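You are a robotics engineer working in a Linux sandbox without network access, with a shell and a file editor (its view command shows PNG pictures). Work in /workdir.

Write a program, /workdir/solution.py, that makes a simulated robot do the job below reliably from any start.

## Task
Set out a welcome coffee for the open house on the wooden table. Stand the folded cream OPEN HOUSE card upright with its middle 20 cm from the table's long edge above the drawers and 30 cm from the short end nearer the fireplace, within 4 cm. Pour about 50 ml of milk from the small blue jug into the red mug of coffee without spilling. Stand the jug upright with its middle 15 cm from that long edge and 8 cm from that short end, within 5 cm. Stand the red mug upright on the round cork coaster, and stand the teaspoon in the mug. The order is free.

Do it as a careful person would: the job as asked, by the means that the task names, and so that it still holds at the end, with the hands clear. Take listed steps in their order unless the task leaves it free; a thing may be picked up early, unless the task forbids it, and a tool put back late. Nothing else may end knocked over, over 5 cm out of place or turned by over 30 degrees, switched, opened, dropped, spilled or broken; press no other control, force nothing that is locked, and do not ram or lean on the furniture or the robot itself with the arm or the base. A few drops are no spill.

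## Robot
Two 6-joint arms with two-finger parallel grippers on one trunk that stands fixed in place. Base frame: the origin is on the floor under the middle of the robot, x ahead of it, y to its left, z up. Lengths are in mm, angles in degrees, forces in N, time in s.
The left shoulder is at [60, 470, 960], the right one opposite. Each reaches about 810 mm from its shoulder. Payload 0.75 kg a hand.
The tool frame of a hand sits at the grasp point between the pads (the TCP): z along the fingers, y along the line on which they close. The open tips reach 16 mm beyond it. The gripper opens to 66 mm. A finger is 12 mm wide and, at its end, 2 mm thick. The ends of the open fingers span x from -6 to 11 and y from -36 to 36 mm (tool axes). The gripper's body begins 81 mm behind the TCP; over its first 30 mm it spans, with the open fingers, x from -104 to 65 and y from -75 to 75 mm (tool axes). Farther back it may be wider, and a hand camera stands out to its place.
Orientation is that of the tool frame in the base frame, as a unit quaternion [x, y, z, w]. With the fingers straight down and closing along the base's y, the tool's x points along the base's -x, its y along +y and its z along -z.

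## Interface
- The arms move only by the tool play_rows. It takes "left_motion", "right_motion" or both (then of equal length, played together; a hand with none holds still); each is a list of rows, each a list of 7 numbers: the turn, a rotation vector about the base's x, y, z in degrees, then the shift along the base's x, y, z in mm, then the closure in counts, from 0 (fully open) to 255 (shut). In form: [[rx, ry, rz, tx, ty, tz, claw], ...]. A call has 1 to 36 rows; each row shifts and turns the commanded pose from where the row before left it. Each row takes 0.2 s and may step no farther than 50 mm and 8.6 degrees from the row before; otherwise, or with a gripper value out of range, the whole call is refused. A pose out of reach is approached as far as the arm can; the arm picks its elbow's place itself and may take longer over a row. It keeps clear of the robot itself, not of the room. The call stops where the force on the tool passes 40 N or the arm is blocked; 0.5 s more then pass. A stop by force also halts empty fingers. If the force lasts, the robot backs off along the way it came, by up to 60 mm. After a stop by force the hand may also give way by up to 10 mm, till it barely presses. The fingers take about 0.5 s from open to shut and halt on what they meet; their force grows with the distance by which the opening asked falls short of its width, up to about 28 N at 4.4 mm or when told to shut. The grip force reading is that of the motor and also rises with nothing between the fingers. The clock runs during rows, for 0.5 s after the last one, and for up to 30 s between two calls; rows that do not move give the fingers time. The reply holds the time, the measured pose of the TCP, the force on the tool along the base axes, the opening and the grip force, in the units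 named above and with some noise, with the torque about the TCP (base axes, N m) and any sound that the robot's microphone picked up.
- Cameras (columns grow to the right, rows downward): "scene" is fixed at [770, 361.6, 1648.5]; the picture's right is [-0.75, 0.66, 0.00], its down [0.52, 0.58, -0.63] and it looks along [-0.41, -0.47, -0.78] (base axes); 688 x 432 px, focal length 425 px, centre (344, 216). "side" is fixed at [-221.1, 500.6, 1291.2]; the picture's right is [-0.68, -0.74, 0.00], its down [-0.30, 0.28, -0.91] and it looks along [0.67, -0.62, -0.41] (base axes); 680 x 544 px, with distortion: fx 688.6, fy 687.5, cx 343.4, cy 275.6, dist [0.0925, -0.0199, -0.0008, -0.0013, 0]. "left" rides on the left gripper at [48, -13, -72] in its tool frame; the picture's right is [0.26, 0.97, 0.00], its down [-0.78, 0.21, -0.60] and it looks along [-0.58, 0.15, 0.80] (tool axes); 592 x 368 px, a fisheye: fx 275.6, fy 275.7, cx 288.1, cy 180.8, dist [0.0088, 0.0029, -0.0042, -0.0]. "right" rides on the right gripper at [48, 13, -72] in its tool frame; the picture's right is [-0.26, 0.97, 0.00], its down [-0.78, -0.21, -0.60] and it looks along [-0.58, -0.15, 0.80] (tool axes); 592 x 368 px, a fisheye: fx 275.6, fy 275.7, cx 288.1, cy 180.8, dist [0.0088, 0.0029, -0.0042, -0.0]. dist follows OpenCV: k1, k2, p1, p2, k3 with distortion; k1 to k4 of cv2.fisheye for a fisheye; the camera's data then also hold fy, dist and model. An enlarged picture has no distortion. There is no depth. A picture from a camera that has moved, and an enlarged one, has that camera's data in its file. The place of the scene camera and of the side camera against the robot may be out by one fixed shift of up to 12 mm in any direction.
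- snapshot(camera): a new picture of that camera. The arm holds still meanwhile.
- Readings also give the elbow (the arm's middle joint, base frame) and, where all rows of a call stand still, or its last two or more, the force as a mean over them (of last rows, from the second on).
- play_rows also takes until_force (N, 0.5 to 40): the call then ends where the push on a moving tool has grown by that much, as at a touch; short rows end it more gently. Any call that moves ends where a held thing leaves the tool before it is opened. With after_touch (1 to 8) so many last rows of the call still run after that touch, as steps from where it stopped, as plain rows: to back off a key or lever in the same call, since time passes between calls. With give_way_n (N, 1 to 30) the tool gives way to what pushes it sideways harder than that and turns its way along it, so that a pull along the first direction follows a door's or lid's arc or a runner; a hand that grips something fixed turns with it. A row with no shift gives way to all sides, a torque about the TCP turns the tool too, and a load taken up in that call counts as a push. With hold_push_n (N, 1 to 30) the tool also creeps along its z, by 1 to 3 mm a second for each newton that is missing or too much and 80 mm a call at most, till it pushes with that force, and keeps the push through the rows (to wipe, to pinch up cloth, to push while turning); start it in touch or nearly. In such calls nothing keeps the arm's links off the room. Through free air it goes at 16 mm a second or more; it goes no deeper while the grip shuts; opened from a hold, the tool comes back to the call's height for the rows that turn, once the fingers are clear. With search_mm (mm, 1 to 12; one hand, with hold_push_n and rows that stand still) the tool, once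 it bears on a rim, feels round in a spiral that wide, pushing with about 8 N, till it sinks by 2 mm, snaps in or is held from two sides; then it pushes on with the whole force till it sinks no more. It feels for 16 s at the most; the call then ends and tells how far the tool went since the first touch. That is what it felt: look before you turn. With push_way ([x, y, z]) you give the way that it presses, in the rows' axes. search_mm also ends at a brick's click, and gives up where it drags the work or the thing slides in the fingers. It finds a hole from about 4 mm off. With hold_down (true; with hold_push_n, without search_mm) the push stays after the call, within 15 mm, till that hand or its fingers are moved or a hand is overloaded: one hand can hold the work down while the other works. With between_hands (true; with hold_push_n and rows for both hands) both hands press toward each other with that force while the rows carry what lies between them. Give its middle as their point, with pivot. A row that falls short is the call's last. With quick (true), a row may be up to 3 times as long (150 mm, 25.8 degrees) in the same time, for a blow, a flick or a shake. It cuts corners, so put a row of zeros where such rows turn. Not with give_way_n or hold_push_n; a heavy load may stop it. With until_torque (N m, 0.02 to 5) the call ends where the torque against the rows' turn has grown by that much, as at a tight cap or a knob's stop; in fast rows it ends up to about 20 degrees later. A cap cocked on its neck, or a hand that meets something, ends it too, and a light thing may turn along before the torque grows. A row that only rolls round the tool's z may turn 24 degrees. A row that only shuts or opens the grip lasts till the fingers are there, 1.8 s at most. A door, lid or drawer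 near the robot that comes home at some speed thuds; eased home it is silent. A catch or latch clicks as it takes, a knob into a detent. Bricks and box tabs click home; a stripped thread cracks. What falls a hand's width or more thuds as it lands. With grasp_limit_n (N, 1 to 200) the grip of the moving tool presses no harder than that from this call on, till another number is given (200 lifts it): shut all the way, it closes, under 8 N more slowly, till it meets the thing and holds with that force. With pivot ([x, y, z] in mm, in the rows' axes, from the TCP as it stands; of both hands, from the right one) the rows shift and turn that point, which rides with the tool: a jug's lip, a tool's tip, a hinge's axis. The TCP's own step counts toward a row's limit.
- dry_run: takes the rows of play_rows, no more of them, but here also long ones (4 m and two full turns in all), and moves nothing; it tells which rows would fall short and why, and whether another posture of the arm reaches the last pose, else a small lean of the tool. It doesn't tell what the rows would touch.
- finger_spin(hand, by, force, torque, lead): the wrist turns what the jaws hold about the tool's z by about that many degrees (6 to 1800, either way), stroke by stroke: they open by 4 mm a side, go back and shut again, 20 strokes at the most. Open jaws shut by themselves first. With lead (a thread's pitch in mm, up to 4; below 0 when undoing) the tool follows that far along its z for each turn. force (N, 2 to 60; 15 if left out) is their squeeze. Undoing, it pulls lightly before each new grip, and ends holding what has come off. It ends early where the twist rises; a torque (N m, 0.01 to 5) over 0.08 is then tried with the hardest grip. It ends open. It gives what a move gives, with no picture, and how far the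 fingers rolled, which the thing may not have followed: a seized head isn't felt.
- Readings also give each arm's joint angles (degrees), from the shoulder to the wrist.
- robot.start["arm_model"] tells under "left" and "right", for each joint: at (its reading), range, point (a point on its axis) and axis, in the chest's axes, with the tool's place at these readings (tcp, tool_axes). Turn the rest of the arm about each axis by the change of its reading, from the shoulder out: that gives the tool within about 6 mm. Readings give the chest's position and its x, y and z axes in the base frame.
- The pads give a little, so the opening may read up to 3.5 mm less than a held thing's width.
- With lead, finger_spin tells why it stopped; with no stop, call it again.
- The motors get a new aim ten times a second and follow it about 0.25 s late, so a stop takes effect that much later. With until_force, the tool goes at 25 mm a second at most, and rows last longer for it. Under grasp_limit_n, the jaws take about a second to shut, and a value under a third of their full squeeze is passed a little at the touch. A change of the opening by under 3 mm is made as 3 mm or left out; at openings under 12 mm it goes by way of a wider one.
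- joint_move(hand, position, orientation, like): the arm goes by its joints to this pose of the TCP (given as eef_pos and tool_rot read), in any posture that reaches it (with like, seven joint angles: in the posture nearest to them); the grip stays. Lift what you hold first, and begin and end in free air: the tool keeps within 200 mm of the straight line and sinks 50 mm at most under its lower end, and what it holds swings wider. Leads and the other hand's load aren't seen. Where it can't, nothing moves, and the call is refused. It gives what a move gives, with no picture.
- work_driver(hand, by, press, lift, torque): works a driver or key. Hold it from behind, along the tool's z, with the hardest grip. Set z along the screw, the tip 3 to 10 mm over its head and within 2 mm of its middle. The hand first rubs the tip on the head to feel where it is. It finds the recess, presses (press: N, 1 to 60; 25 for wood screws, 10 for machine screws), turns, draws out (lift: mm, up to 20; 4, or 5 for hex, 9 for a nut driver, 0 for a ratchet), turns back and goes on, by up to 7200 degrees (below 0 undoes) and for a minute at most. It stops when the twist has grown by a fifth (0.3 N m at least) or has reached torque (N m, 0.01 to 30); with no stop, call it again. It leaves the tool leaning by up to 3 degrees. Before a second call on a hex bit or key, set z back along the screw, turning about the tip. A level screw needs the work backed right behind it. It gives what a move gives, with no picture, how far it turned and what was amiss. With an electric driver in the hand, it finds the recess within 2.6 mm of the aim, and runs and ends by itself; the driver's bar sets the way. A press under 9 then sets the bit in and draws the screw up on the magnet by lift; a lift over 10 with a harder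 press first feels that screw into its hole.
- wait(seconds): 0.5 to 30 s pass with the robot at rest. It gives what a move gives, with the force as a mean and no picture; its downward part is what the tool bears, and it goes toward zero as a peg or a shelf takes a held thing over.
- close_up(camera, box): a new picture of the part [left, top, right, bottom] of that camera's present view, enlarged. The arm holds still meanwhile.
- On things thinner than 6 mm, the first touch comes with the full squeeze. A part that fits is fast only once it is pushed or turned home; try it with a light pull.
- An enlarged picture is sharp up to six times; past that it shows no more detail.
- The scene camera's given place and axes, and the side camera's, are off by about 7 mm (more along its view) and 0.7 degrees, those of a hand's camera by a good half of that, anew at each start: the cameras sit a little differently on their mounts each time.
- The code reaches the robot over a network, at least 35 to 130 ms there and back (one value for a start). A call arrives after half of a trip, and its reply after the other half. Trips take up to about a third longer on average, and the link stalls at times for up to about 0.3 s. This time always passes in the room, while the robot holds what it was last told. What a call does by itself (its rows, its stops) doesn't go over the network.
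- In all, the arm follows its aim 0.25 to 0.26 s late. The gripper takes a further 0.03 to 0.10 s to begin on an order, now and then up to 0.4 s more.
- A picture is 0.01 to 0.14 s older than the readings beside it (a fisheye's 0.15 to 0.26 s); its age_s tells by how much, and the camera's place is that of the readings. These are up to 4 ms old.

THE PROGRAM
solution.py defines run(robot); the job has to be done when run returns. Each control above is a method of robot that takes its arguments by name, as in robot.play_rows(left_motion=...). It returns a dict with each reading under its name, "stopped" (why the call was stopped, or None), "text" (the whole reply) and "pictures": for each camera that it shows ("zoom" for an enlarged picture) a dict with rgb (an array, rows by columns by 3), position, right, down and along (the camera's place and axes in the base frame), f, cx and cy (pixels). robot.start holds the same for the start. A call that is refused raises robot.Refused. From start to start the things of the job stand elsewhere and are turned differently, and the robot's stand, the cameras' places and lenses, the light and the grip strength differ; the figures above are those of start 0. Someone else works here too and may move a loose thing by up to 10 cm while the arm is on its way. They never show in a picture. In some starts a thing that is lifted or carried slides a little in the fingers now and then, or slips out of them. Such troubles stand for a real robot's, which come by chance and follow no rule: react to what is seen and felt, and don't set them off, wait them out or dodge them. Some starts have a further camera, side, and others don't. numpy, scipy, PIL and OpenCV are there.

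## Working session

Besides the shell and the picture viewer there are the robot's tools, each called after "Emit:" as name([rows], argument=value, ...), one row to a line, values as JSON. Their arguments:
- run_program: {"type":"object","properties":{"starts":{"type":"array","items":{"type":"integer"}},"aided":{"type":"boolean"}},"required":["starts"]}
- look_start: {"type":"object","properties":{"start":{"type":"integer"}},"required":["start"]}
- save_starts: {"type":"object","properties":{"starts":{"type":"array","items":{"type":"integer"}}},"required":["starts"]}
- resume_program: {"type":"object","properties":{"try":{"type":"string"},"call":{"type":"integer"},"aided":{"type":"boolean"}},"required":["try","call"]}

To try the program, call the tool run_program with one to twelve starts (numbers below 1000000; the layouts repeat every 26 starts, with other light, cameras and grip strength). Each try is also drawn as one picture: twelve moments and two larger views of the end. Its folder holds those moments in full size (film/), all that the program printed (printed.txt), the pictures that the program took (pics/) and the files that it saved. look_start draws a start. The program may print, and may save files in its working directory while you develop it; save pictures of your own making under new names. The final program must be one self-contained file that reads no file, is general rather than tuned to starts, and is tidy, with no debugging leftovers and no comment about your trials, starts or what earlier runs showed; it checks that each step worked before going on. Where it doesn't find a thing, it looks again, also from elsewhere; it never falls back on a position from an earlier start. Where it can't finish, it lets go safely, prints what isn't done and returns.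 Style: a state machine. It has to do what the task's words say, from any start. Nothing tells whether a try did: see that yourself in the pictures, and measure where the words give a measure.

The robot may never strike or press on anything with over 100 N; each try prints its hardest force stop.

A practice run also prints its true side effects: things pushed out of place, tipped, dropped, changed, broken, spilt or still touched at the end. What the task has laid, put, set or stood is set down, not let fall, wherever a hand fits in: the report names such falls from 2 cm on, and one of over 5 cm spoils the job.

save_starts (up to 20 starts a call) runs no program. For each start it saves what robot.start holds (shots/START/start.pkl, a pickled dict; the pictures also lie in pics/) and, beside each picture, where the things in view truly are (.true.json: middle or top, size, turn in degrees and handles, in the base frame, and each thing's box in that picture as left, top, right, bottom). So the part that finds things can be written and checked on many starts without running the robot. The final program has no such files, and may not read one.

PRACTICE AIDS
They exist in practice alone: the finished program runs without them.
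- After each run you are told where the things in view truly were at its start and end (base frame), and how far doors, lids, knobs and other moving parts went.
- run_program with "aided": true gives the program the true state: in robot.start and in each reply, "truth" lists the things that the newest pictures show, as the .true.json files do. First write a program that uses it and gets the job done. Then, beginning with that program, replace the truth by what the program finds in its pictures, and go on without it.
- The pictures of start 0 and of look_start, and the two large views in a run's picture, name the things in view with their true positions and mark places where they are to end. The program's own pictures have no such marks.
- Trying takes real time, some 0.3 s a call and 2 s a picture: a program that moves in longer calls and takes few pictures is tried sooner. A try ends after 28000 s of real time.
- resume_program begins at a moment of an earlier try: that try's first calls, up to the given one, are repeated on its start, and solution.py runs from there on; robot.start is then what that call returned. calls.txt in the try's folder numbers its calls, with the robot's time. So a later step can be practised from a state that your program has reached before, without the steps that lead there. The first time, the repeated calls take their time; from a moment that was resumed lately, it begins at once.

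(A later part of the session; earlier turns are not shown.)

```bash
cd /workdir && cat src/50_room.py src/65_grips.py
```

```text
# ----------------------------------------------------------------------------
# The room: where things are, kept up to date from all cameras.
# ----------------------------------------------------------------------------

# Standard deviations of corrections: three turns, then three shifts.
ON_TABLE = [0.05, 0.05, 10, 6, 6, 0.1]
LEANING = [1.5, 1.5, 10, 6, 6, 1]
IN_HAND = [3, 3, 3, 3, 3, 3]
HAND_SLACK = np.array([0.3, 0.3, 0.3, 1.2, 1.2, 1.2])


def verdict(shares):
    """Whether a thing's outline met its edges in the pictures; None if it was hardly in view."""
    met, seen = np.moveaxis(shares, -1, 0)
    overall, clear_view = met.sum(0) > 0.5 * seen.sum(0) - 0.12, (met > np.maximum(0.6, 0.75 * seen)).any(0)
    return bool((overall | clear_view).all()) if seen.sum(0).max() > 0.25 else None


class Room:
    """The things, the table's corner and the true places of cameras and hands."""

    def __init__(self, link):
        self.link, self.arms, self.belief = link, link.arms, Belief()
        self.table, self.slab = Placed(np.eye(4)), Thing(Slab(), np.eye(4))
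        self.things, self.missing, self.sighted = {}, set(SHAPES), set()
        self.corner = self.free_area = self.spoon_turn = None
        self.cameras = {arm.name: arm.camera for arm in self.arms}
        self.lenses = link.robot.start["pictures"]
        self.fixed = [name for name in ("scene", "side") if name in self.lenses]
        for name in self.fixed:
            self.cameras[name] = Placed(camera_pose(self.lenses[name]))
            self.belief.admit(self.cameras[name], [0.6, 0.6, 0.6, 8, 8, 9])
        for arm in self.arms:
            self.belief.admit(arm.joints, [0.8, 1, 1, 2.5, 2.5, 2.5])
            self.belief.admit(arm.camera, [0.3, 0.3, 0.3, 3.5, 3.5, 3.5])

    @property
    def middle(self):
        """A point amid the things, or in front of the robot while none is known."""
        return np.median([t.at for t in self.things.values()] or [[450, 0, TABLE_Z]], axis=0)

    def riding_on(self, carrier):
        return [t for t in self.things.values() if t.rides_on(carrier)]

    def spot(self, inward, along):
        """The point of the table that is so far from its long edge and from its short end."""
        return apply(self.corner, [inward, -along, 0])

    def measures(self, points):
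        return apply(inv(self.corner), points)[..., :2] * [1, -1]

    def beyond_free_area(self, points):
        """How far points lie toward the table's clutter, or too near its edge."""
        measures = self.measures(points)
        return np.maximum(measures - self.free_area - 30, 3 * (30 - measures)).max(-1).clip(0)

    def layout(self):
        return {name: (t.parent, t.local) for name, t in self.things.items()}

    def changed_since(self, layout, by):
        """Whether a part of any thing has moved by so much against what carries it."""
        for name, thing in self.things.items():
            parent, before = layout.get(name, (None, None))
            if parent is not thing.parent:
                return True
            moves = apply(thing.local, thing.shape.cloud) - apply(before, thing.shape.cloud)
            if thing.shape is not DIPPED_SPOON and np.linalg.norm(moves, axis=1).max() > by:
                return True
        return False

    def resting_poses(self, name, T):
        """How a thing may rest under a pose, from low to high: at the coaster's rim it is in doubt."""
        if name == "coaster" or "coaster" not in self.things:
            return [standing(T[:2, 3], yaw_of(T), TABLE_Z)]
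        poses = [resting(SHAPES[name], T, self.things["coaster"].at, Disc.radius + more) for more in (-8, 0, 8)]
        return poses[:1] + [b for a, b in zip(poses, poses[1:]) if not np.allclose(a, b, atol=0.01)]

    def revise(self, thing, T, parent):
        """Believe a thing to be in another pose. A standing mug that seems turned was rather misjudged before,
        so the spoon in it goes on leaning the same way."""
        for rider in self.things.values():
            if rider.parent is thing and thing.parent is self.table:
                rider.put(pose(rot_z(thing.yaw - yaw_of(T))) @ rider.local, thing)
        thing.place(T, parent)

    def stand(self, name, T):
        """Believe a thing to rest under a pose."""
        rest = self.resting_poses(name, T)[0]
        thing = self.things.setdefault(name, Thing(SHAPES[name], rest))
        thing.shape = SHAPES[name]
        self.revise(thing, rest, self.table)

    @contextlib.contextmanager
    def supposing(self, name, T):
        """Take a standing thing to be elsewhere for a while."""
        thing = self.things[name]
        real = thing.local
        thing.place(T, self.table)
        yield
        thing.put(real, self.table)

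    def dip(self, turn, slope=31):
        """Believe the spoon to lean in the mug."""
        spoon = self.things["spoon"]
        self.belief.dismiss(spoon)
        spoon.shape, self.spoon_turn = DIPPED_SPOON, turn
        spoon.put(spoon_in_mug(turn, slope), self.things["mug"])

    def forget(self, name):
        self.missing.discard(name)
        if name in self.things:
            self.belief.dismiss(self.things.pop(name))

    def picture(self, name, focus=None):
        """A picture of a camera, enlarged on the points of focus; None if they are out of its view."""
        if focus is None:
            return self.masked(name, self.link.call("snapshot", camera=name)["pictures"][name])
        lens = Picture(self.lenses[name], self.cameras[name])
        size = np.array(lens.free.shape[::-1])
        pixels = lens.project(focus)
        middle, half = (pixels.max(0) + pixels.min(0)) / 2, np.maximum(np.ptp(pixels, axis=0) / 2 + 6, size / 14)
        box = np.clip([middle - half, middle + half], 0, size).astype(int)
        if (box[1] - box[0]).min() < 24:
            return None
        return self.masked(name, self.link.call("close_up", camera=name, box=box.ravel().tolist())["pictures"]["zoom"])

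    def masked(self, name, data):
        picture = Picture(data, self.cameras[name])
        for arm in self.arms:
            bodies = arm.kinematics.bodies(arm.hand.T, arm.q, arm.opening)
            picture.hide(bodies[:2] if arm.name == name else bodies)
        return picture

    def close_ups(self, things, margin):
        corners = box_points(*[(-margin, margin)] * 2, (0, 1), 999)
        focus = np.vstack([t.cloud[::3, None] + corners for t in things]).reshape(-1, 3)
        return [p for p in (self.picture(name, focus) for name in self.fixed) if p]

    def calibrate_mount(self, arm, pictures):
        """Find where the hand's camera sits from where it sees the finger tips; False if it does not see them."""
        tips = Thing(FingerTips(arm.opening), np.eye(4), arm.hand)
        for picture in pictures:
            picture.free[3:-3, 3:-3] = 1
            picture.refresh()
        shifts = np.vstack([square_grid(11, 1.0) + depth * UP for depth in range(-12, 13, 2)])
        tried = np.hstack([0 * shifts, shifts @ arm.camera.T[:3, :3].T])
        scores = sum(agreement(p, tips, tried, slack=1.0) for p in pictures)
        arm.camera.value = arm.camera.value - np.r_[0, 0, 0, shifts[scores.argmax()]]
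        cov, shares = adjust(self.belief, pictures, [tips], (2.5, 2, 1.5, 1, 1))
        if shares[0][..., 0].max(0).min() < 0.5:
            self.belief.assume(self.belief.mean)
            return False
        self.belief.cov, self.belief.mean = cov, self.belief.values
        return True

    def keep(self, picture):
        """Tie a picture of a hand's camera to the table for later use."""
        picture.camera = Placed(inv(self.table.T) @ picture.T, self.table)
        return picture

    def register(self, picture):
        """Fit the place of a kept picture to the things as they are now believed to stand."""
        belief = Belief()
        belief.admit(picture.camera, [0.5, 0.5, 0.5, 5, 5, 5])
        known = [t for name, t in self.things.items() if name not in self.missing]
        adjust(belief, [picture], known, blockers=self.blockers())

    def search_table(self, pictures, names):
        """Give each of these things its likeliest place anywhere on the table in front of the robot."""
        for name in sorted(names):
            _, T = search(pictures, SHAPES[name], np.array([450, 0, TABLE_Z]), 500, tries=6)
            if T is not None:
                self.stand(name, T)
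                self.missing.add(name)

    def fix_corner(self, pictures, goals):
        """Find the table's corner, and take the strip that the things and their goals span as free of clutter."""
        places = np.array([t.at for t in self.things.values()])
        score, corner = find_corner(pictures, places, self.blockers())
        if score < 0.5:
            return False
        self.corner = corner
        self.belief.dismiss(self.table)
        self.free_area = np.maximum(np.max(goals, axis=0), [0, self.measures(places)[:, 1].max()])
        return True

    def blockers(self):
        return [t for t in self.things.values() if t.shape.height > 30] + [self.slab]

    def fit(self, pictures):
        """Fit everything to the pictures; returns the covariance and a verdict by thing."""
        things = {name: t for name, t in self.things.items() if t.shape is not DIPPED_SPOON}
        for thing in things.values():
            thing.put(thing.local, thing.parent)
            at_rest = LEANING if lean(thing.T) > 1 else ON_TABLE
            self.belief.admit(thing, at_rest if thing.parent is self.table else IN_HAND)
        cov, shares = adjust(self.belief, pictures, list(things.values()), blockers=self.blockers())
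        return cov, dict(zip(things, map(verdict, shares)))

    def observe(self, arms, doubt=0.0):
        """Bring the belief up to date with pictures of these arms' cameras and the fixed ones."""
        for arm in arms:
            arm.relax()
            arm.hand.put(np.eye(4), arm.joints)
            self.belief.admit(arm.hand, HAND_SLACK * (1 if arm.load is None else 2))
        if self.corner is None:
            self.belief.admit(self.table, [1e-3, 1e-3, 3, 40, 40, 1e-3])
        near = [self.picture(arm.name) for arm in arms]
        if not self.things:
            return near
        pictures = near + self.close_ups(self.things.values(), 25)
        self.align_cameras(pictures, doubt)
        before = self.layout()
        cov, verdicts = self.fit(pictures)
        doubted = [name for name in verdicts if verdicts[name] is False]
        if any([self.seek(name, pictures) for name in doubted]):
            pictures = near + self.close_ups(self.things.values(), 25)
            cov, verdicts = self.fit(pictures)
        self.belief.cov, self.belief.mean = cov, self.belief.values
        self.sighted = {name for name in verdicts if verdicts[name]}
        self.missing -= self.sighted
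        for name in set(doubted) - self.sighted:
            thing, (parent, local) = self.things[name], before[name]
            earlier = Thing(thing.shape, local, parent)
            if parent is self.table:
                self.missing.add(name)
            if parent is self.table or evidence(pictures, earlier) > evidence(pictures, thing) - 0.1:
                self.revise(thing, earlier.T, parent)
        if self.spoon_turn is not None and "spoon" in self.missing and "mug" in self.sighted:
            self.seek_spoon_in_mug(pictures)
        return pictures

    def align_cameras(self, pictures, doubt):
        """Bring the cameras that are known too roughly for a fit near to their places."""
        things = [t for t in self.things.values() if t.parent is self.table]
        at_things = np.hstack([np.radians(np.cross(np.eye(3), self.middle).T), np.eye(3)])
        for picture in pictures:
            L = self.belief.lever(picture.camera)
            cov = L @ self.belief.cov @ L.T
            if np.trace(at_things @ cov @ at_things.T) > 7 ** 2:
                align(self.belief, picture, things, cov + np.diag([0] * 3 + [doubt ** 2] * 3))

    def seek(self, name, pictures):
        """Search for a thing that isn't seen where it was believed to be; True if there is a likelier place."""
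        thing = self.things[name]
        if thing.parent is self.table:
            pictures = pictures + self.close_ups([thing], 130)
            level = standing(thing.at, thing.yaw, TABLE_Z)
            found = [search(pictures, thing.shape, level[:3, 3], 200), sweep(pictures, thing.shape, level, 12)]
            rests = self.resting_poses(name, max(found, key=first)[1])
            score, T = max((sweep(pictures, thing.shape, rest, 12) for rest in rests), key=first)
        else:
            score, T = swing(pictures, thing)
        half_hidden = thing.parent is self.table and any(arm.load for arm in self.arms)
        if score < evidence(pictures, thing) + (0.2 if half_hidden else 0.03):
            return False
        self.revise(thing, T, thing.parent)
        return True

    def seek_spoon_in_mug(self, pictures):
        """See whether the spoon has stayed in the mug in which it was let go, and which way it leans."""
        swings, slopes = np.array(list(itertools.product(range(-60, 61, 3), range(22, 35, 3)))).T
        poses = self.things["mug"].T @ list(map(spoon_in_mug, self.spoon_turn + swings, slopes))
        scores = sum(handle_shows(p, poses) for p in pictures) - np.abs(swings) / 300 - np.abs(slopes - 31) / 60
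        if scores.max() > 0.25:
            self.dip(self.spoon_turn + swings[scores.argmax()], slopes[scores.argmax()])
            self.missing.discard("spoon")

    def level(self, arm, low, high):
        """The level of the drink between two bounds, as an arm's camera and the fixed ones see it; else None."""
        mug = self.things["mug"]
        focus = mug.at + box_points((-50, 50), (-50, 50), (60, 110), 999)
        pictures = [self.picture(name, focus) for name in (arm.name, *self.fixed)]
        scores = sum(waterline(p, mug, [self.things["jug"]]) for p in pictures if p) * (LEVELS > low) * (LEVELS < high)
        if scores.max() < 0.25:
            return None
        weights = np.maximum(scores - 0.6 * scores.max(), 0) * (np.abs(LEVELS - LEVELS[scores.argmax()]) < 2)
        return weights @ LEVELS / weights.sum()


# ----------------------------------------------------------------------------
# Where the things are held, and the moves that are made with them.
# ----------------------------------------------------------------------------

# The hand's pose in the thing's frame as it closes and once it holds, the opening before the grasp,
# the range of openings that hold, the limit of the squeeze, a cost, and the margins to other things.
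Grip = collections.namedtuple("Grip", "T held opening widths force cost margins", defaults=[MARGINS])
FINGER_TIPS = np.array([3.2, 0, 16])


def tips_apart(A, B):
    """How far the finger tips are apart in two poses of the hand."""
    return length(apply(A, FINGER_TIPS) - apply(B, FINGER_TIPS))


def pinch(point, slant, side, at=FINGER_TIPS):
    """The hand closing along y and leaning toward x, with the spot `at` of its fingers on a point."""
    R = tool_axes(rot_y(slant) @ -UP, np.array([side, 0.0, 0]))
    return pose(R, point - R @ at)


def rim_grips(radius, height, turns, slants, sag):
    """One finger inside a vessel and one outside, at these bearings from its handle. Once it is lifted,
    the vessel's far side sinks by the angle `sag`."""
    grips = []
    for turn, slant, side in itertools.product(turns, slants, (1, -1)):
        tips = pose(rot_z(turn + 90)) @ pose(None, [0, -radius, height])
        hand = pinch([-0.18 * slant, 0, 0], slant, side)
        grips.append(Grip(tips @ hand, tips @ pose(rot_x(sag)) @ hand, 26, (2, 9), 200, abs(slant) / 80))
    return grips


def mug_grips(level):
    return rim_grips(37, max(74, level + 7), range(50, 311, 20), (0, 15, -15, 30, -30), 1.6)


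def jug_grips():
    return rim_grips(28.3, 74, (40, -40), (0, 10, -10, 20, -20), -2.8)


def card_grips():
    """Gently, over the ridge: in its middle, or near the end that the hand comes from. A hand that comes from
    the side tips the card into line with itself and may lose it, so that is the last choice."""
    def hand(x, slant, roll, side):
        return pose(rot_x(roll), [x, 0, 37]) @ pinch([0, 0, -3], slant, side)

    grips, places = [], ((0, 0), (28, 0), (24, 10), (24, -10), (24, 20), (24, -20))
    for (x, roll), slant, end, side in itertools.product(places, (0, 15, 28, 40, 50, 58), (1, -1), (1, -1)):
        T, held = (hand(end * x, end * slant, angle, side) for angle in (roll, roll / 5))
        cost = (slant / 80) ** 2 + x / 140 + abs(roll) / 4
        grips.append(Grip(T, held, 40, (3, 30), 12 if roll else 7, cost))
    return grips


def spoon_grips():
    """With the tips down on the table, best near the end of the handle. Where room is short they open less."""
    grips = []
    for x, slant, side in itertools.product((98, 106, 88, 72, 55), (34, 28, 20, 10, 0), (1, -1)):
        T = pinch([x, 0, 0], slant, side, (8.1 if side > 0 else -1.7, 0, 16))
        cost = abs(slant - 20) / 60 + abs(x - 98) / 25
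        grips.append(Grip(T, T, 23, (2.5, 13), 200, cost, FINE_MARGINS))
        grips.append(Grip(T, T, 15, (2.5, 13), 200, cost + 0.5, (1.5, 11)))
    return grips


def setting(room, name, poses, costs, support=None):
    """The aim of standing a thing in one of the poses, which cost more the nearer they are to other things."""
    thing = room.things[name]
    others = [t for t in room.things.values() if t is not support and not t.rides_on(thing)]
    clouds = np.vstack([t.cloud for t in others] + [np.zeros((1, 3))])
    trials = [Thing(SHAPES[name], T) for T in poses]
    gaps = np.array([min(clearance(trial.cloud, others), clearance(clouds, [trial])) for trial in trials])
    moves = [[shifted(T, LIFT * UP), T] for T in poses]
    return Aim(moves, costs + shortfall(gaps, *MARGINS), touching=list(room.things.values()), level=name != "spoon")


def dipping(room):
    """The aim of lowering the spoon through the middle of the mug's mouth, best leaning toward the mug's handle."""
    mug, moves, costs = room.things["mug"], [], []
    for turn, slope in itertools.product(range(0, 360, 10), (26, 16)):
        centred = mug.T @ spoon_in_mug(turn, slope, 0)
        moves.append([shifted(centred, 112 * UP), shifted(centred, 55 * UP), mug.T @ spoon_in_mug(turn, slope, 24)])
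        costs.append(abs(wrap(turn)) / 200 + (26 - slope) / 20)
    return Aim(moves, costs, touching=[mug], margins=FINE_MARGINS, level=False)


SIDES, TILTS = np.arange(0, 360, 10), (0, 15, 30, 45, 60, 75, 88)


def tilted_jug(mug_at, side, tilt):
    """The jug's pose when it is tilted over a mug, coming from the bearing `side`."""
    R = rot_z(side) @ rot_y(-tilt)
    out = np.interp(tilt, (0, 15, 30, 60), (54, 35, 19, 17))
    above = np.interp(tilt, (0, 15, 30, 45, 60), (24, 32, 38, 20, 15))
    return pose(R, mug_at + out * heading(side) + (MUG.height + above) * UP - R @ JUG_LIP)


def beside_cost(turns):
    """What it costs to bring the jug to a side of the mug that is so many degrees from its handle or the spoon."""
    return 4 * shortfall(np.abs(wrap(turns)), -1, 110)


def pouring(mug_at, costs, then):
    """The aim of tilting the jug over the mug from one of the sides."""
    moves = [[tilted_jug(mug_at, side, tilt) for tilt in TILTS] for side in SIDES]
    return Aim(moves, costs, margins=FINE_MARGINS, then=then)


def pouring_screens(arm, jug, held, mug):
    """The convex bodies that may hide the inside of the mug while the jug is in this pose."""
    body = apply(jug, JUG.body[0].points[::2, ::3].reshape(-1, 3))
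    return [body[body[:, 2] > mug.at[2] + MUG.height - 5]] + arm.kinematics.bodies(jug @ held, arm.solve(jug @ held), 4)
```

```bash
cd /workdir && sed -n 1,300p src/90_job.py
```

```text
# ----------------------------------------------------------------------------
# The job: a state machine. Each state is a method that returns the next one.
# ----------------------------------------------------------------------------

# Goals: how far from the long edge and the short end; how far off a thing may be put, and be found afterwards.
Goal = collections.namedtuple("Goal", "measures leeway tolerance")
GOALS = {"card": Goal((200, 300), 22, 32), "jug": Goal((150, 80), 26, 38)}
# The point of a thing that counts as its middle; that of the jug lies a little toward its handle.
MIDDLES = {"card": (0, 0, 0), "jug": (9, 0, 0)}

MILK_ML = 50.0
ML_PER_MM = math.pi * MUG_BORE ** 2 / 1000
ML_PER_DEGREE = 4.0
# Tilts of the jug: up to which nothing runs out, and at which it is empty.
DRY_TILT, LAST_TILT = 35.0, 100.0

# The things in their best order, with what has to be found for each.
NEEDS = {"spoon": {"spoon", "mug"}, "card": {"card"}, "mug": {"mug", "coaster"}, "jug": {"jug", "mug"}}
MOST_TRIES = 7
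# A plan that costs less than this is taken without looking for another.
EASY = 1.6


class Errand:
    """One thing being moved. `aim` makes its aim from where things are now."""

    def __init__(self, name, thing, aim, arm, grip, move, way):
        self.name, self.thing, self.aim, self.arm, self.grip = name, thing, aim, arm, grip
        self.move, self.way = move, way
        self.replans = self.setbacks = self.width = 0

    @property
    def hold(self):
        """The hand's pose in the frame of the held thing."""
        return inv(self.thing.local)


class Milk:
    """How far the pouring has got. `gauged` is the steepest tilt that the known level accounts for."""

    def __init__(self):
        self.first_level = self.level = self.mug_at = self.side = self.hold = None
        self.tilt, self.steepest, self.gauged = 0.0, DRY_TILT, DRY_TILT
        self.lookouts = []

    @property
    def poured(self):
        return 0.0 if self.level is None else (self.level - self.first_level) * ML_PER_MM

    @property
    def enough(self):
        return self.poured > MILK_ML - 6


class Job:
    def __init__(self, robot):
        self.link = Link(robot)
        self.room = Room(self.link)
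        self.errand, self.planned_layout, self.milk = None, None, Milk()
        self.tries, self.looks = collections.Counter(), collections.Counter()
        self.rest_postures, self.views, self.misses = {}, [], collections.defaultdict(list)
        self.checked = False

    def run(self):
        state = self.survey
        while state:
            try:
                state = state()
            except Trouble as trouble:
                print(f"{state.__name__}: {trouble}")
                state = self.recover

    # What is done, and what is aimed at.

    def done(self, name):
        things = self.room.things
        if not NEEDS[name] <= things.keys() - self.room.missing or self.room.corner is None:
            return False
        thing = things[name]
        if name == "spoon":
            return thing.parent is things["mug"]
        if name == "mug":
            return length((thing.at - things["coaster"].at)[:2]) < 12
        off = length(self.room.measures(apply(thing.T, MIDDLES[name])) - GOALS[name].measures)
        return off < GOALS[name].tolerance and lean(thing.T) < 2 and (name == "card" or self.milk.enough)

    def grips(self, name):
        """The grips on a thing; they cost more for each miss with a like one."""
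        kinds = {"spoon": spoon_grips, "card": card_grips, "jug": jug_grips,
                 "mug": functools.partial(mug_grips, self.milk.level or 0)}

        def misses(grip):
            return sum(miss.opening == grip.opening and tips_apart(miss.T, grip.T) < 12 for miss in self.misses[name])

        return [grip._replace(cost=grip.cost + 0.7 * misses(grip)) for grip in kinds[name]()]

    def aim(self, name):
        if name == "spoon":
            return dipping(self.room)
        if name == "mug":
            return self.coaster_aim()
        if name == "card" or self.milk.enough or self.milk.steepest >= LAST_TILT:
            return self.goal_aim(name)
        mug = self.room.things["mug"]
        costs = self.side_costs(mug.T) / 4
        if self.errand and self.milk.side is not None:
            costs = costs + np.abs(wrap(SIDES - self.milk.side)) / 60
        return pouring(mug.at, costs, then=self.goal_aim("jug"))

    def goal_aim(self, name):
        goal, poses, costs = GOALS[name], [], []
        offsets = np.vstack([np.zeros(3), circle(goal.leeway / 2, 0, 4), circle(goal.leeway, 0, 8)])
        for offset, yaw in itertools.product(offsets, range(0, 360, 15)):
            poses.append(standing(self.room.spot(*goal.measures) + offset - rot_z(yaw) @ MIDDLES[name], yaw, TABLE_Z))
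            costs.append(0.6 * (length(offset) / goal.leeway) ** 2)
        return setting(self.room, name, poses, costs)

    def side_costs(self, mug):
        """What it costs to pour from each side of a mug in this pose."""
        leaning = bearing(self.room.things["spoon"].local[:3, 0]) if self.done("spoon") else 0
        beyond = self.room.beyond_free_area(np.array([tilted_jug(mug[:3, 3], side, 0)[:3, 3] for side in SIDES]))
        return beside_cost(SIDES - yaw_of(mug)) + beside_cost(SIDES - yaw_of(mug) - leaning) + beyond / 20

    def coaster_aim(self):
        """The mug goes on the coaster turned so that the jug can get at it and past it."""
        room, yaws = self.room, np.arange(0, 360, 15)
        coaster, jug = room.things["coaster"], room.things.get("jug")
        poses = [standing(coaster.at, yaw, TABLE_Z + Disc.height) for yaw in yaws]
        costs = beside_cost(yaws - bearing(room.spot(*GOALS["jug"].measures) - coaster.at)) / 8
        if jug and not self.milk.enough:
            pour = pouring(poses[0][:3, 3], 0 * SIDES, then=None)
            for k, T in enumerate(poses):
                pour.costs = self.side_costs(T)
                costs[k] += 3 * min(prospects(room, jug.T[None], jug_grips(), pour)[0], 3)
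        return setting(room, "mug", poses, costs - costs.min(), support=coaster)

    def aside_aim(self, name, onward=False, clear_of=None):
        """Some free spot near by: one from which the thing can go on to its goal, or one away from another thing."""
        room = self.room
        spots = [room.spot(u, v) for u, v in itertools.product(*(np.arange(55, end + 1, 35) for end in room.free_area))]
        poses = np.array([standing(spot, yaw, TABLE_Z) for spot in spots for yaw in range(0, 360, 30)])
        costs = np.linalg.norm(poses[:, :2, 3] - room.things[name].at[:2], axis=1) / 400
        if name == "spoon":
            costs = costs + room.beyond_free_area(np.array([apply(T, Spoon.end) for T in poses])) / 15
        if onward:
            costs = costs + prospects(room, poses, self.grips(name), self.aim(name))
        if clear_of is not None:
            costs = costs + 3 * shortfall(np.linalg.norm(poses[:, :2, 3] - clear_of[:2], axis=1), 110, 220)
        return setting(room, name, poses, costs)

    def plan(self, name, aim, **options):
        """The cheapest errand that takes a thing to an aim: (cost, errand)."""
        thing, aim = self.room.things[name], functools.partial(aim, name, **options)
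        cost, choice = plan_pick(self.room, thing, self.grips(name), aim())
        return cost, choice and Errand(name, thing, aim, *choice)

    def after(self, errand):
        """Suppose an errand to be done."""
        aim = errand.aim()
        return self.room.supposing(errand.name, aim.then.moves[0, -1] if aim.then else aim.moves[errand.move, -1])

    def plan_to_goal(self, name):
        """Take a thing to its goal, or to a stop from which that is easier: (cost of all stages, first errand)."""
        direct = self.plan(name, self.aim)
        if direct[0] < (np.inf if name == "spoon" else EASY):
            return direct
        cost, errand = self.plan(name, self.aside_aim, onward=True)
        if cost < direct[0]:
            with self.after(errand):
                cost += 0.3 + self.tries[name] + self.plan(name, self.aim)[0]
        return min(direct, (cost, errand), key=first)

    def next_errand(self, waiting):
        """Go on with the first waiting thing that can be moved. If that is hard, see whether it gets easier with
        another thing at its goal or set aside."""
        for name in waiting:
            best, at = self.plan_to_goal(name), self.room.things[name].at
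            others = [other for other in ("mug", "jug", "card") if other != name and self.may_try(other)]
            helps = [(0.2, other, self.aim, {}) for other in others if other in waiting]
            away = {"onward": True, "clear_of": at}
            helps += [(1.0 + self.tries[other], other, self.aside_aim, away) for other in others]
            for extra, other, aim, options in helps:
                if best[0] > EASY + extra:
                    cost, errand = self.plan(other, aim, **options)
                    if errand:
                        with self.after(errand):
                            cost = extra + max(0, cost - EASY) + self.plan_to_goal(name)[0]
                        best = min(best, (cost, errand), key=first)
            if best[0] < np.inf:
                return best[1]
        return None

    def may_try(self, name):
        return NEEDS[name] <= self.room.things.keys() and self.tries[name] < MOST_TRIES

    # Steps that several states share.

    def rest_arms(self):
        """Take the arms out of the way, the one that worked first."""
        for arm in sorted(self.link.arms, key=lambda arm: arm.hand.at[2]):
            if arm not in self.rest_postures:
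                self.rest_postures[arm] = rest_posture(self.room, arm)
            if np.abs(arm.q - self.rest_postures[arm]).max() > 8:
                travel(self.room, arm, self.rest_postures[arm])

    def holds(self):
        """Whether the thing is in the fingers. One that has slipped down on the table may have its very top there."""
        arm, thing = self.errand.arm, self.errand.thing
        low = apply(arm.hand.T, FINGER_TIPS)[2] < TABLE_Z + thing.shape.height + 10
        return arm.opening > (self.errand.width / 2 if low else EMPTY_OPENING)

    def watch(self):
        """Look at the held thing and all else, with the other hand too if it is posted by the mug."""
        arm = self.errand.arm
        self.room.observe([arm, arm.other] if self.milk.side is not None else [arm])
        if not self.holds():
            raise Trouble(f"the {self.errand.name} is no longer held")

    def has_slid(self):
        """Whether the held thing has slid so far in the fingers that it is worth taking hold of it anew."""
        errand = self.errand
        return errand.name != "spoon" and self.tries[errand.name] < 5 and tips_apart(errand.hold, errand.grip.held) > 9

    def place_below(self):
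        """The pose in which the held thing would rest if it were set down where it is."""
        return self.room.resting_poses(self.errand.name, self.errand.thing.T)[-1]

    def has_room_below(self):
        room, errand, rest = self.room, self.errand, self.place_below()
        aim = setting(room, errand.name, [rest], [0], support=room.things.get("coaster"))
        cost, _ = aim.plan(room, errand.arm, errand.thing, errand.grip._replace(held=errand.hold), errand.thing.T)
        return cost < np.inf and room.beyond_free_area(rest[:3, 3]) < 20

    def touch_down(self, end):
        """Press the held thing gently toward a pose until it is seen to be there."""
        errand = self.errand
        for press in (2, 4, 6):
            errand.arm.go([shifted(end, -press * UP) @ errand.hold], 15, learn=False)
            self.watch()
            if errand.thing.at[2] < end[2, 3] + 3:
                break

    def read_level(self):
        """Measure the level in the mug; False if it is not to be seen. While the jug is upright and casts no shade
        in the mug, the reading may overrule earlier ones that were too high."""
        milk, bounds = self.milk, (35, 78)
        if milk.level is not None:
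            rise = 6 + 2 * (milk.steepest - milk.gauged) * ML_PER_DEGREE / ML_PER_MM
            bounds = (milk.level if milk.tilt else milk.first_level) - 1.5, milk.level + rise
        level = self.room.level(self.errand.arm.other, *bounds)
        if level is not None:
            milk.first_level, milk.level, milk.gauged = milk.first_level or level, level, milk.steepest
        return level is not None

    # The states.

    def survey(self):
        """Find the things, and learn where the hands and cameras truly are by looking at them from several sides."""
        room, bulky = self.room, SHAPES.keys() - {"spoon"}
        room.search_table([room.masked("scene", room.lenses["scene"])], bulky)
        self.rest_arms()
        room.observe([])
        if room.missing & bulky:
            room.search_table([room.picture("scene")], room.missing & bulky)
            room.observe([])
        self.rest_postures.clear()
        for arm in self.link.arms:
            views, pictures = unlike_views(arm, room.middle + 20 * UP, 4), []
            for q in views[::-1]:
                travel(room, arm, q)
                pictures.append(room.picture(arm.name))
                if len(pictures) >= 3 and room.calibrate_mount(arm, pictures):
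                    break
            for q in views:
                travel(room, arm, q)
                self.views.append(room.keep(room.observe([arm], doubt=10)[0]))
            self.rest_arms()
        for picture in self.views:
            room.register(picture)
        room.search_table(self.views + [room.picture(name) for name in room.fixed], SHAPES)
        return self.inspect

    def inspect(self):
        """With the hands out of the way, see where everything is."""
        self.errand = self.milk.side = None
        self.rest_arms()
        self.room.observe([])
        return self.search if self.room.missing else self.choose

    def search(self):
        """Look for a missing thing from another side."""
        room = self.room
        name = min(room.missing)
        self.looks[name] += 1
        if self.looks[name] > 6:
            print(f"the {name} is not to be found")
            room.forget(name)
        else:
            where = room.things[name].at if name in room.things and self.looks[name] < 4 else room.middle
            self.look_from_elsewhere(where, self.looks[name])
```

```bash
cd /workdir && sed -n 300,561p src/90_job.py
```

```text
            self.look_from_elsewhere(where, self.looks[name])
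            if name in room.missing:
                room.search_table([self.views[-1], room.picture("scene")], room.missing)
                self.look_from_elsewhere(where, self.looks[name])
        for found in self.looks.keys() & room.sighted:
            del self.looks[found]
        return self.search if room.missing else self.choose

    def look_from_elsewhere(self, where, turn):
        """Observe a place through the camera of the nearer arm, from one of several viewpoints."""
        arm = min(self.link.arms, key=lambda arm: length(arm.kinematics.shoulder - where))
        if np.abs(arm.other.q - self.rest_postures[arm.other]).max() > 8:
            self.rest_arms()
        views = unlike_views(arm, where + 20 * UP, 4)
        if views:
            travel(self.room, arm, views[turn % len(views)])
        self.views.append(self.room.keep(self.room.observe([arm])[0]))

    def find_table(self):
        """Find the corner of the table from which the goals are measured."""
        room = self.room
        self.tries["table"] += 1
        if not room.things or self.tries["table"] > 3:
            print("the table's corner is not to be found")
            return self.finish
        pictures = self.views + [room.picture(name) for name in room.fixed]
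        if not room.fix_corner(pictures, [goal.measures for goal in GOALS.values()]):
            for turn in range(3):
                self.look_from_elsewhere(room.middle + 90 * heading(120 * turn + 40 * self.tries["table"]), turn)
        return self.choose

    def choose(self):
        """Decide what to move next, and with which arm and grip."""
        room = self.room
        self.rest_arms()
        if room.corner is None:
            return self.find_table
        waiting = [name for name in NEEDS if self.may_try(name) and not self.done(name)]
        if not waiting:
            return self.finish if self.checked else self.check
        self.errand, self.planned_layout, self.checked = self.next_errand(waiting), room.layout(), False
        if self.errand is None:
            print("no way is found to move the", " or the ".join(waiting))
            return self.finish
        self.tries[self.errand.name] += 1
        return self.post_lookout if self.errand.aim().then else self.approach

    def check(self):
        """Before ending, look from near by at the standing things that the fixed cameras have not confirmed."""
        self.checked = True
        self.room.missing |= self.room.things.keys() - self.room.sighted - {"coaster", "spoon"}
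        return self.search if self.room.missing else self.choose

    def post_lookout(self):
        """Put the free hand where its camera sees into the mug all through the pouring, and read the level."""
        room, errand, milk = self.room, self.errand, self.milk
        arm, held, aim = errand.arm, errand.grip.held, errand.aim()
        tilts, milk.side = aim.moves[errand.move], SIDES[errand.move]
        _, (_, onward) = aim.then.plan(room, arm, errand.thing, errand.grip, tilts[0])
        hands = np.array([backed(errand.thing.T @ held, HOVER)] + [T @ held for T in (*errand.way, *tilts, *onward)])
        screens = [cloud for T in tilts[4:6] for cloud in pouring_screens(arm, T, held, room.things["mug"])]
        busy = swept(arm, [arm.q, *arm.solve(hands)])
        travel(room, arm.other, lookout(room, arm.other, busy, screens, milk.lookouts))
        milk.lookouts.append(bearing(arm.other.camera.at - room.things["mug"].at))
        room.observe([arm.other])
        if not self.read_level():
            raise Trouble("the level in the mug is not to be seen")
        return self.approach

    def approach(self):
        """Bring the open fingers round the thing, looking again at each stage."""
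        room, errand = self.room, self.errand
        arm, thing, grip = errand.arm, errand.thing, errand.grip
        watched = set(SHAPES) if self.tries[errand.name] < 4 else {errand.name}
        above = 4 * UP * (errand.name == "spoon")
        arm.set_fingers(grip.opening)
        travel(room, arm, arm.solve(backed(thing.T @ grip.T, HOVER)))
        sighted = False
        for distance, speed in ((25, 60), (0, 30), (0, 15)):
            room.observe([arm])
            sighted |= errand.name in room.sighted
            if room.missing & watched or room.changed_since(self.planned_layout, 14):
                print("things are not where they were")
                return self.withdraw
            aim = shifted(backed(thing.T @ grip.T, distance), above)
            if length((aim - arm.hand.T)[:3, 3]) > 1.5:
                arm.go([aim], speed, within=1.2)
        if not sighted:
            raise Trouble(f"the {errand.name} is not seen between the fingers")
        return self.grasp

    def grasp(self):
        errand = self.errand
        arm, thing, grip = errand.arm, errand.thing, errand.grip
        if errand.name == "spoon":
            press = min(1.5 + self.tries["spoon"], 5)
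            arm.go([shifted(thing.T @ grip.T, -press * UP)], 15, learn=False)
        arm.set_fingers(0, grip.force)
        if not grip.widths[0] <= arm.opening <= grip.widths[1]:
            self.misses[errand.name].append(grip)
            raise Trouble(f"the fingers missed the {errand.name}")
        thing.place(thing.T @ grip.T @ inv(grip.held), arm.hand)
        arm.load, errand.width = thing, arm.opening
        if errand.name == "spoon":
            thing.shape = HELD_SPOON
        return self.lift

    def lift(self):
        arm = self.errand.arm
        arm.go([shifted(arm.hand.T, LIFT * UP)], 25, within=2)
        self.watch()
        return self.carry

    def carry(self):
        """Take the held thing to where its move begins; plan anew if it slips or something is moved meanwhile."""
        room, errand = self.room, self.errand
        if self.has_slid() and self.has_room_below():
            return self.put_down
        arm, thing, aim = errand.arm, errand.thing, errand.aim()
        errand.replans += 1
        _, choice = aim.plan(room, arm, thing, errand.grip._replace(held=errand.hold), thing.T)
        if choice is None or errand.replans > 8:
            raise Trouble(f"there is no way on for the {errand.name}")
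        errand.move, way = choice
        layout = room.layout()
        for leg in (way[:2], way[2:]) if aim.level else [None]:
            if leg:
                arm.go([T @ errand.hold for T in leg], 60, within=2)
            else:
                rise = TABLE_Z + 70 - thing.cloud[:, 2].min()
                if rise > 0 and arm.leeway(shifted(arm.hand.T, rise * UP)) > 0:
                    arm.go([shifted(arm.hand.T, rise * UP)], 80)
                travel(room, arm, arm.solve(aim.moves[errand.move, 0] @ errand.hold))
            self.watch()
            if room.changed_since(layout, 9) or self.has_slid() and self.has_room_below():
                return self.carry
        if aim.then:
            self.milk.mug_at, self.milk.side, self.milk.hold = room.things["mug"].at, SIDES[errand.move], errand.hold
            return self.pour
        return self.lower

    def pour(self):
        """Tilt the jug one step further, as far as the level in the mug allows, and let the milk run."""
        errand, milk = self.errand, self.milk
        if milk.tilt:
            tilt = milk.steepest + np.clip(0.65 * (MILK_ML - milk.poured) / ML_PER_DEGREE, 1, 5)
        else:
            tilt = max(DRY_TILT + 5, milk.steepest - 5)
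        tilts = [t for t in TILTS if milk.tilt <= t < tilt] + [tilt]
        milk.tilt, milk.steepest = tilt, max(milk.steepest, tilt)
        errand.arm.go([tilted_jug(milk.mug_at, milk.side, t) @ errand.hold for t in tilts], 25, within=2)
        self.link.call("wait", seconds=2)
        self.watch()
        milk.steepest = max(milk.steepest, lean(errand.thing.T) - 1)
        if milk.steepest > milk.gauged:
            errand.replans = 0
            if not self.read_level():
                return self.straighten
        mug_moved = length(self.room.things["mug"].at - milk.mug_at) > 7
        finished = milk.poured > MILK_ML - 1 or milk.steepest >= LAST_TILT
        return self.straighten if finished or mug_moved or self.has_slid() else self.pour

    def straighten(self):
        """Tilt the jug back, and see how much is in the mug."""
        errand, milk = self.errand, self.milk
        poses = [tilted_jug(milk.mug_at, milk.side, t) for t in TILTS[::-1] if t < milk.tilt]
        way = [T @ errand.hold for T in poses]
        if errand.arm.straight([errand.arm.hand.T, *way], leeway=0) is None:
            way = [T @ milk.hold for T in poses]
        errand.arm.go(way, 35, within=2)
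        milk.tilt = 0.0
        self.watch()
        if not self.read_level() and not milk.enough:
            raise Trouble("the level in the mug is not to be seen")
        return self.carry

    def lower(self):
        """Lower the held thing until it rests."""
        errand = self.errand
        *above, end = errand.aim().moves[errand.move]
        errand.arm.go([above[0] @ errand.hold], 30, within=1.5)
        errand.arm.go([T @ errand.hold for T in (*above[1:], shifted(end, 6 * UP))], 45, within=1.5)
        self.touch_down(end)
        return self.release

    def put_down(self):
        """Set a thing that hangs badly in the fingers down where it is."""
        print(f"the {self.errand.name} has slid in the fingers")
        self.touch_down(self.place_below())
        return self.release

    def release(self):
        """Give the held thing up, and expect it right under where it is."""
        room, errand = self.room, self.errand
        errand.arm.load, self.milk.tilt = None, 0.0
        if self.is_spoon_over_mug():
            room.dip(bearing((inv(room.things["mug"].T) @ errand.thing.T)[:3, 0]))
        else:
            room.stand(errand.name, errand.thing.T)
        room.missing.add(errand.name)
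        return self.withdraw

    def is_spoon_over_mug(self):
        if self.errand.name != "spoon":
            return False
        return length((apply(self.errand.thing.T, Spoon.tip) - self.room.things["mug"].at)[:2]) < MUG_BORE + 3

    def withdraw(self):
        """Open the fingers, draw the hand back along them, and look at what it leaves."""
        arm, grip = self.errand.arm, self.errand.grip
        arm.set_fingers(grip.opening, grip.force)
        for distance in (HOVER, HOVER / 2):
            if arm.straight([arm.hand.T, backed(arm.hand.T, distance)], leeway=-3) is not None:
                arm.go([backed(arm.hand.T, distance)], 40)
                break
        self.room.observe([arm])
        return self.inspect

    def recover(self):
        """After trouble, try once more; then get the hand empty by the safest means that is left."""
        errand = self.errand
        if errand is None:
            self.tries["looking"] += 1
            return self.inspect if self.tries["looking"] < 4 else self.report
        errand.setbacks, errand.replans = errand.setbacks + 1, 0
        if errand.arm.load is None:
            return self.withdraw if errand.setbacks < 3 else self.inspect
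        if errand.setbacks > 9:
            return self.report
        if not self.holds() or errand.setbacks > 7 or self.is_spoon_over_mug() and errand.thing.at[2] < TABLE_Z + 50:
            return self.release
        self.watch()
        if errand.thing.at[2] < self.place_below()[2, 3] + 3:
            return self.release
        if errand.setbacks > 1:
            errand.aim = functools.partial(self.aside_aim, errand.name)
        if errand.setbacks > 5:
            return self.sink
        return self.straighten if self.milk.tilt else self.carry

    def sink(self):
        """The last resort with a held thing: straight down with it."""
        arm = self.errand.arm
        arm.go([shifted(arm.hand.T, (TABLE_Z - 1 - self.errand.thing.cloud[:, 2].min()) * UP)], 20, learn=False)
        return self.release

    def finish(self):
        self.errand = None
        self.rest_arms()
        return self.report

    def report(self):
        """Say what isn't done."""
        wants = {"card": "the card does not stand at its place", "mug": "the mug does not stand on the coaster",
                 "spoon": "the spoon does not stand in the mug", "jug": "the jug has not poured and gone to its place"}
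        undone = [want for name, want in wants.items() if not self.done(name)]
        outcome = "Not done: " + "; ".join(undone) if undone else "The coffee is set out"
        print(f"{outcome} ({self.milk.poured:.0f} ml of milk poured)")


def run(robot):
    Job(robot).run()
```

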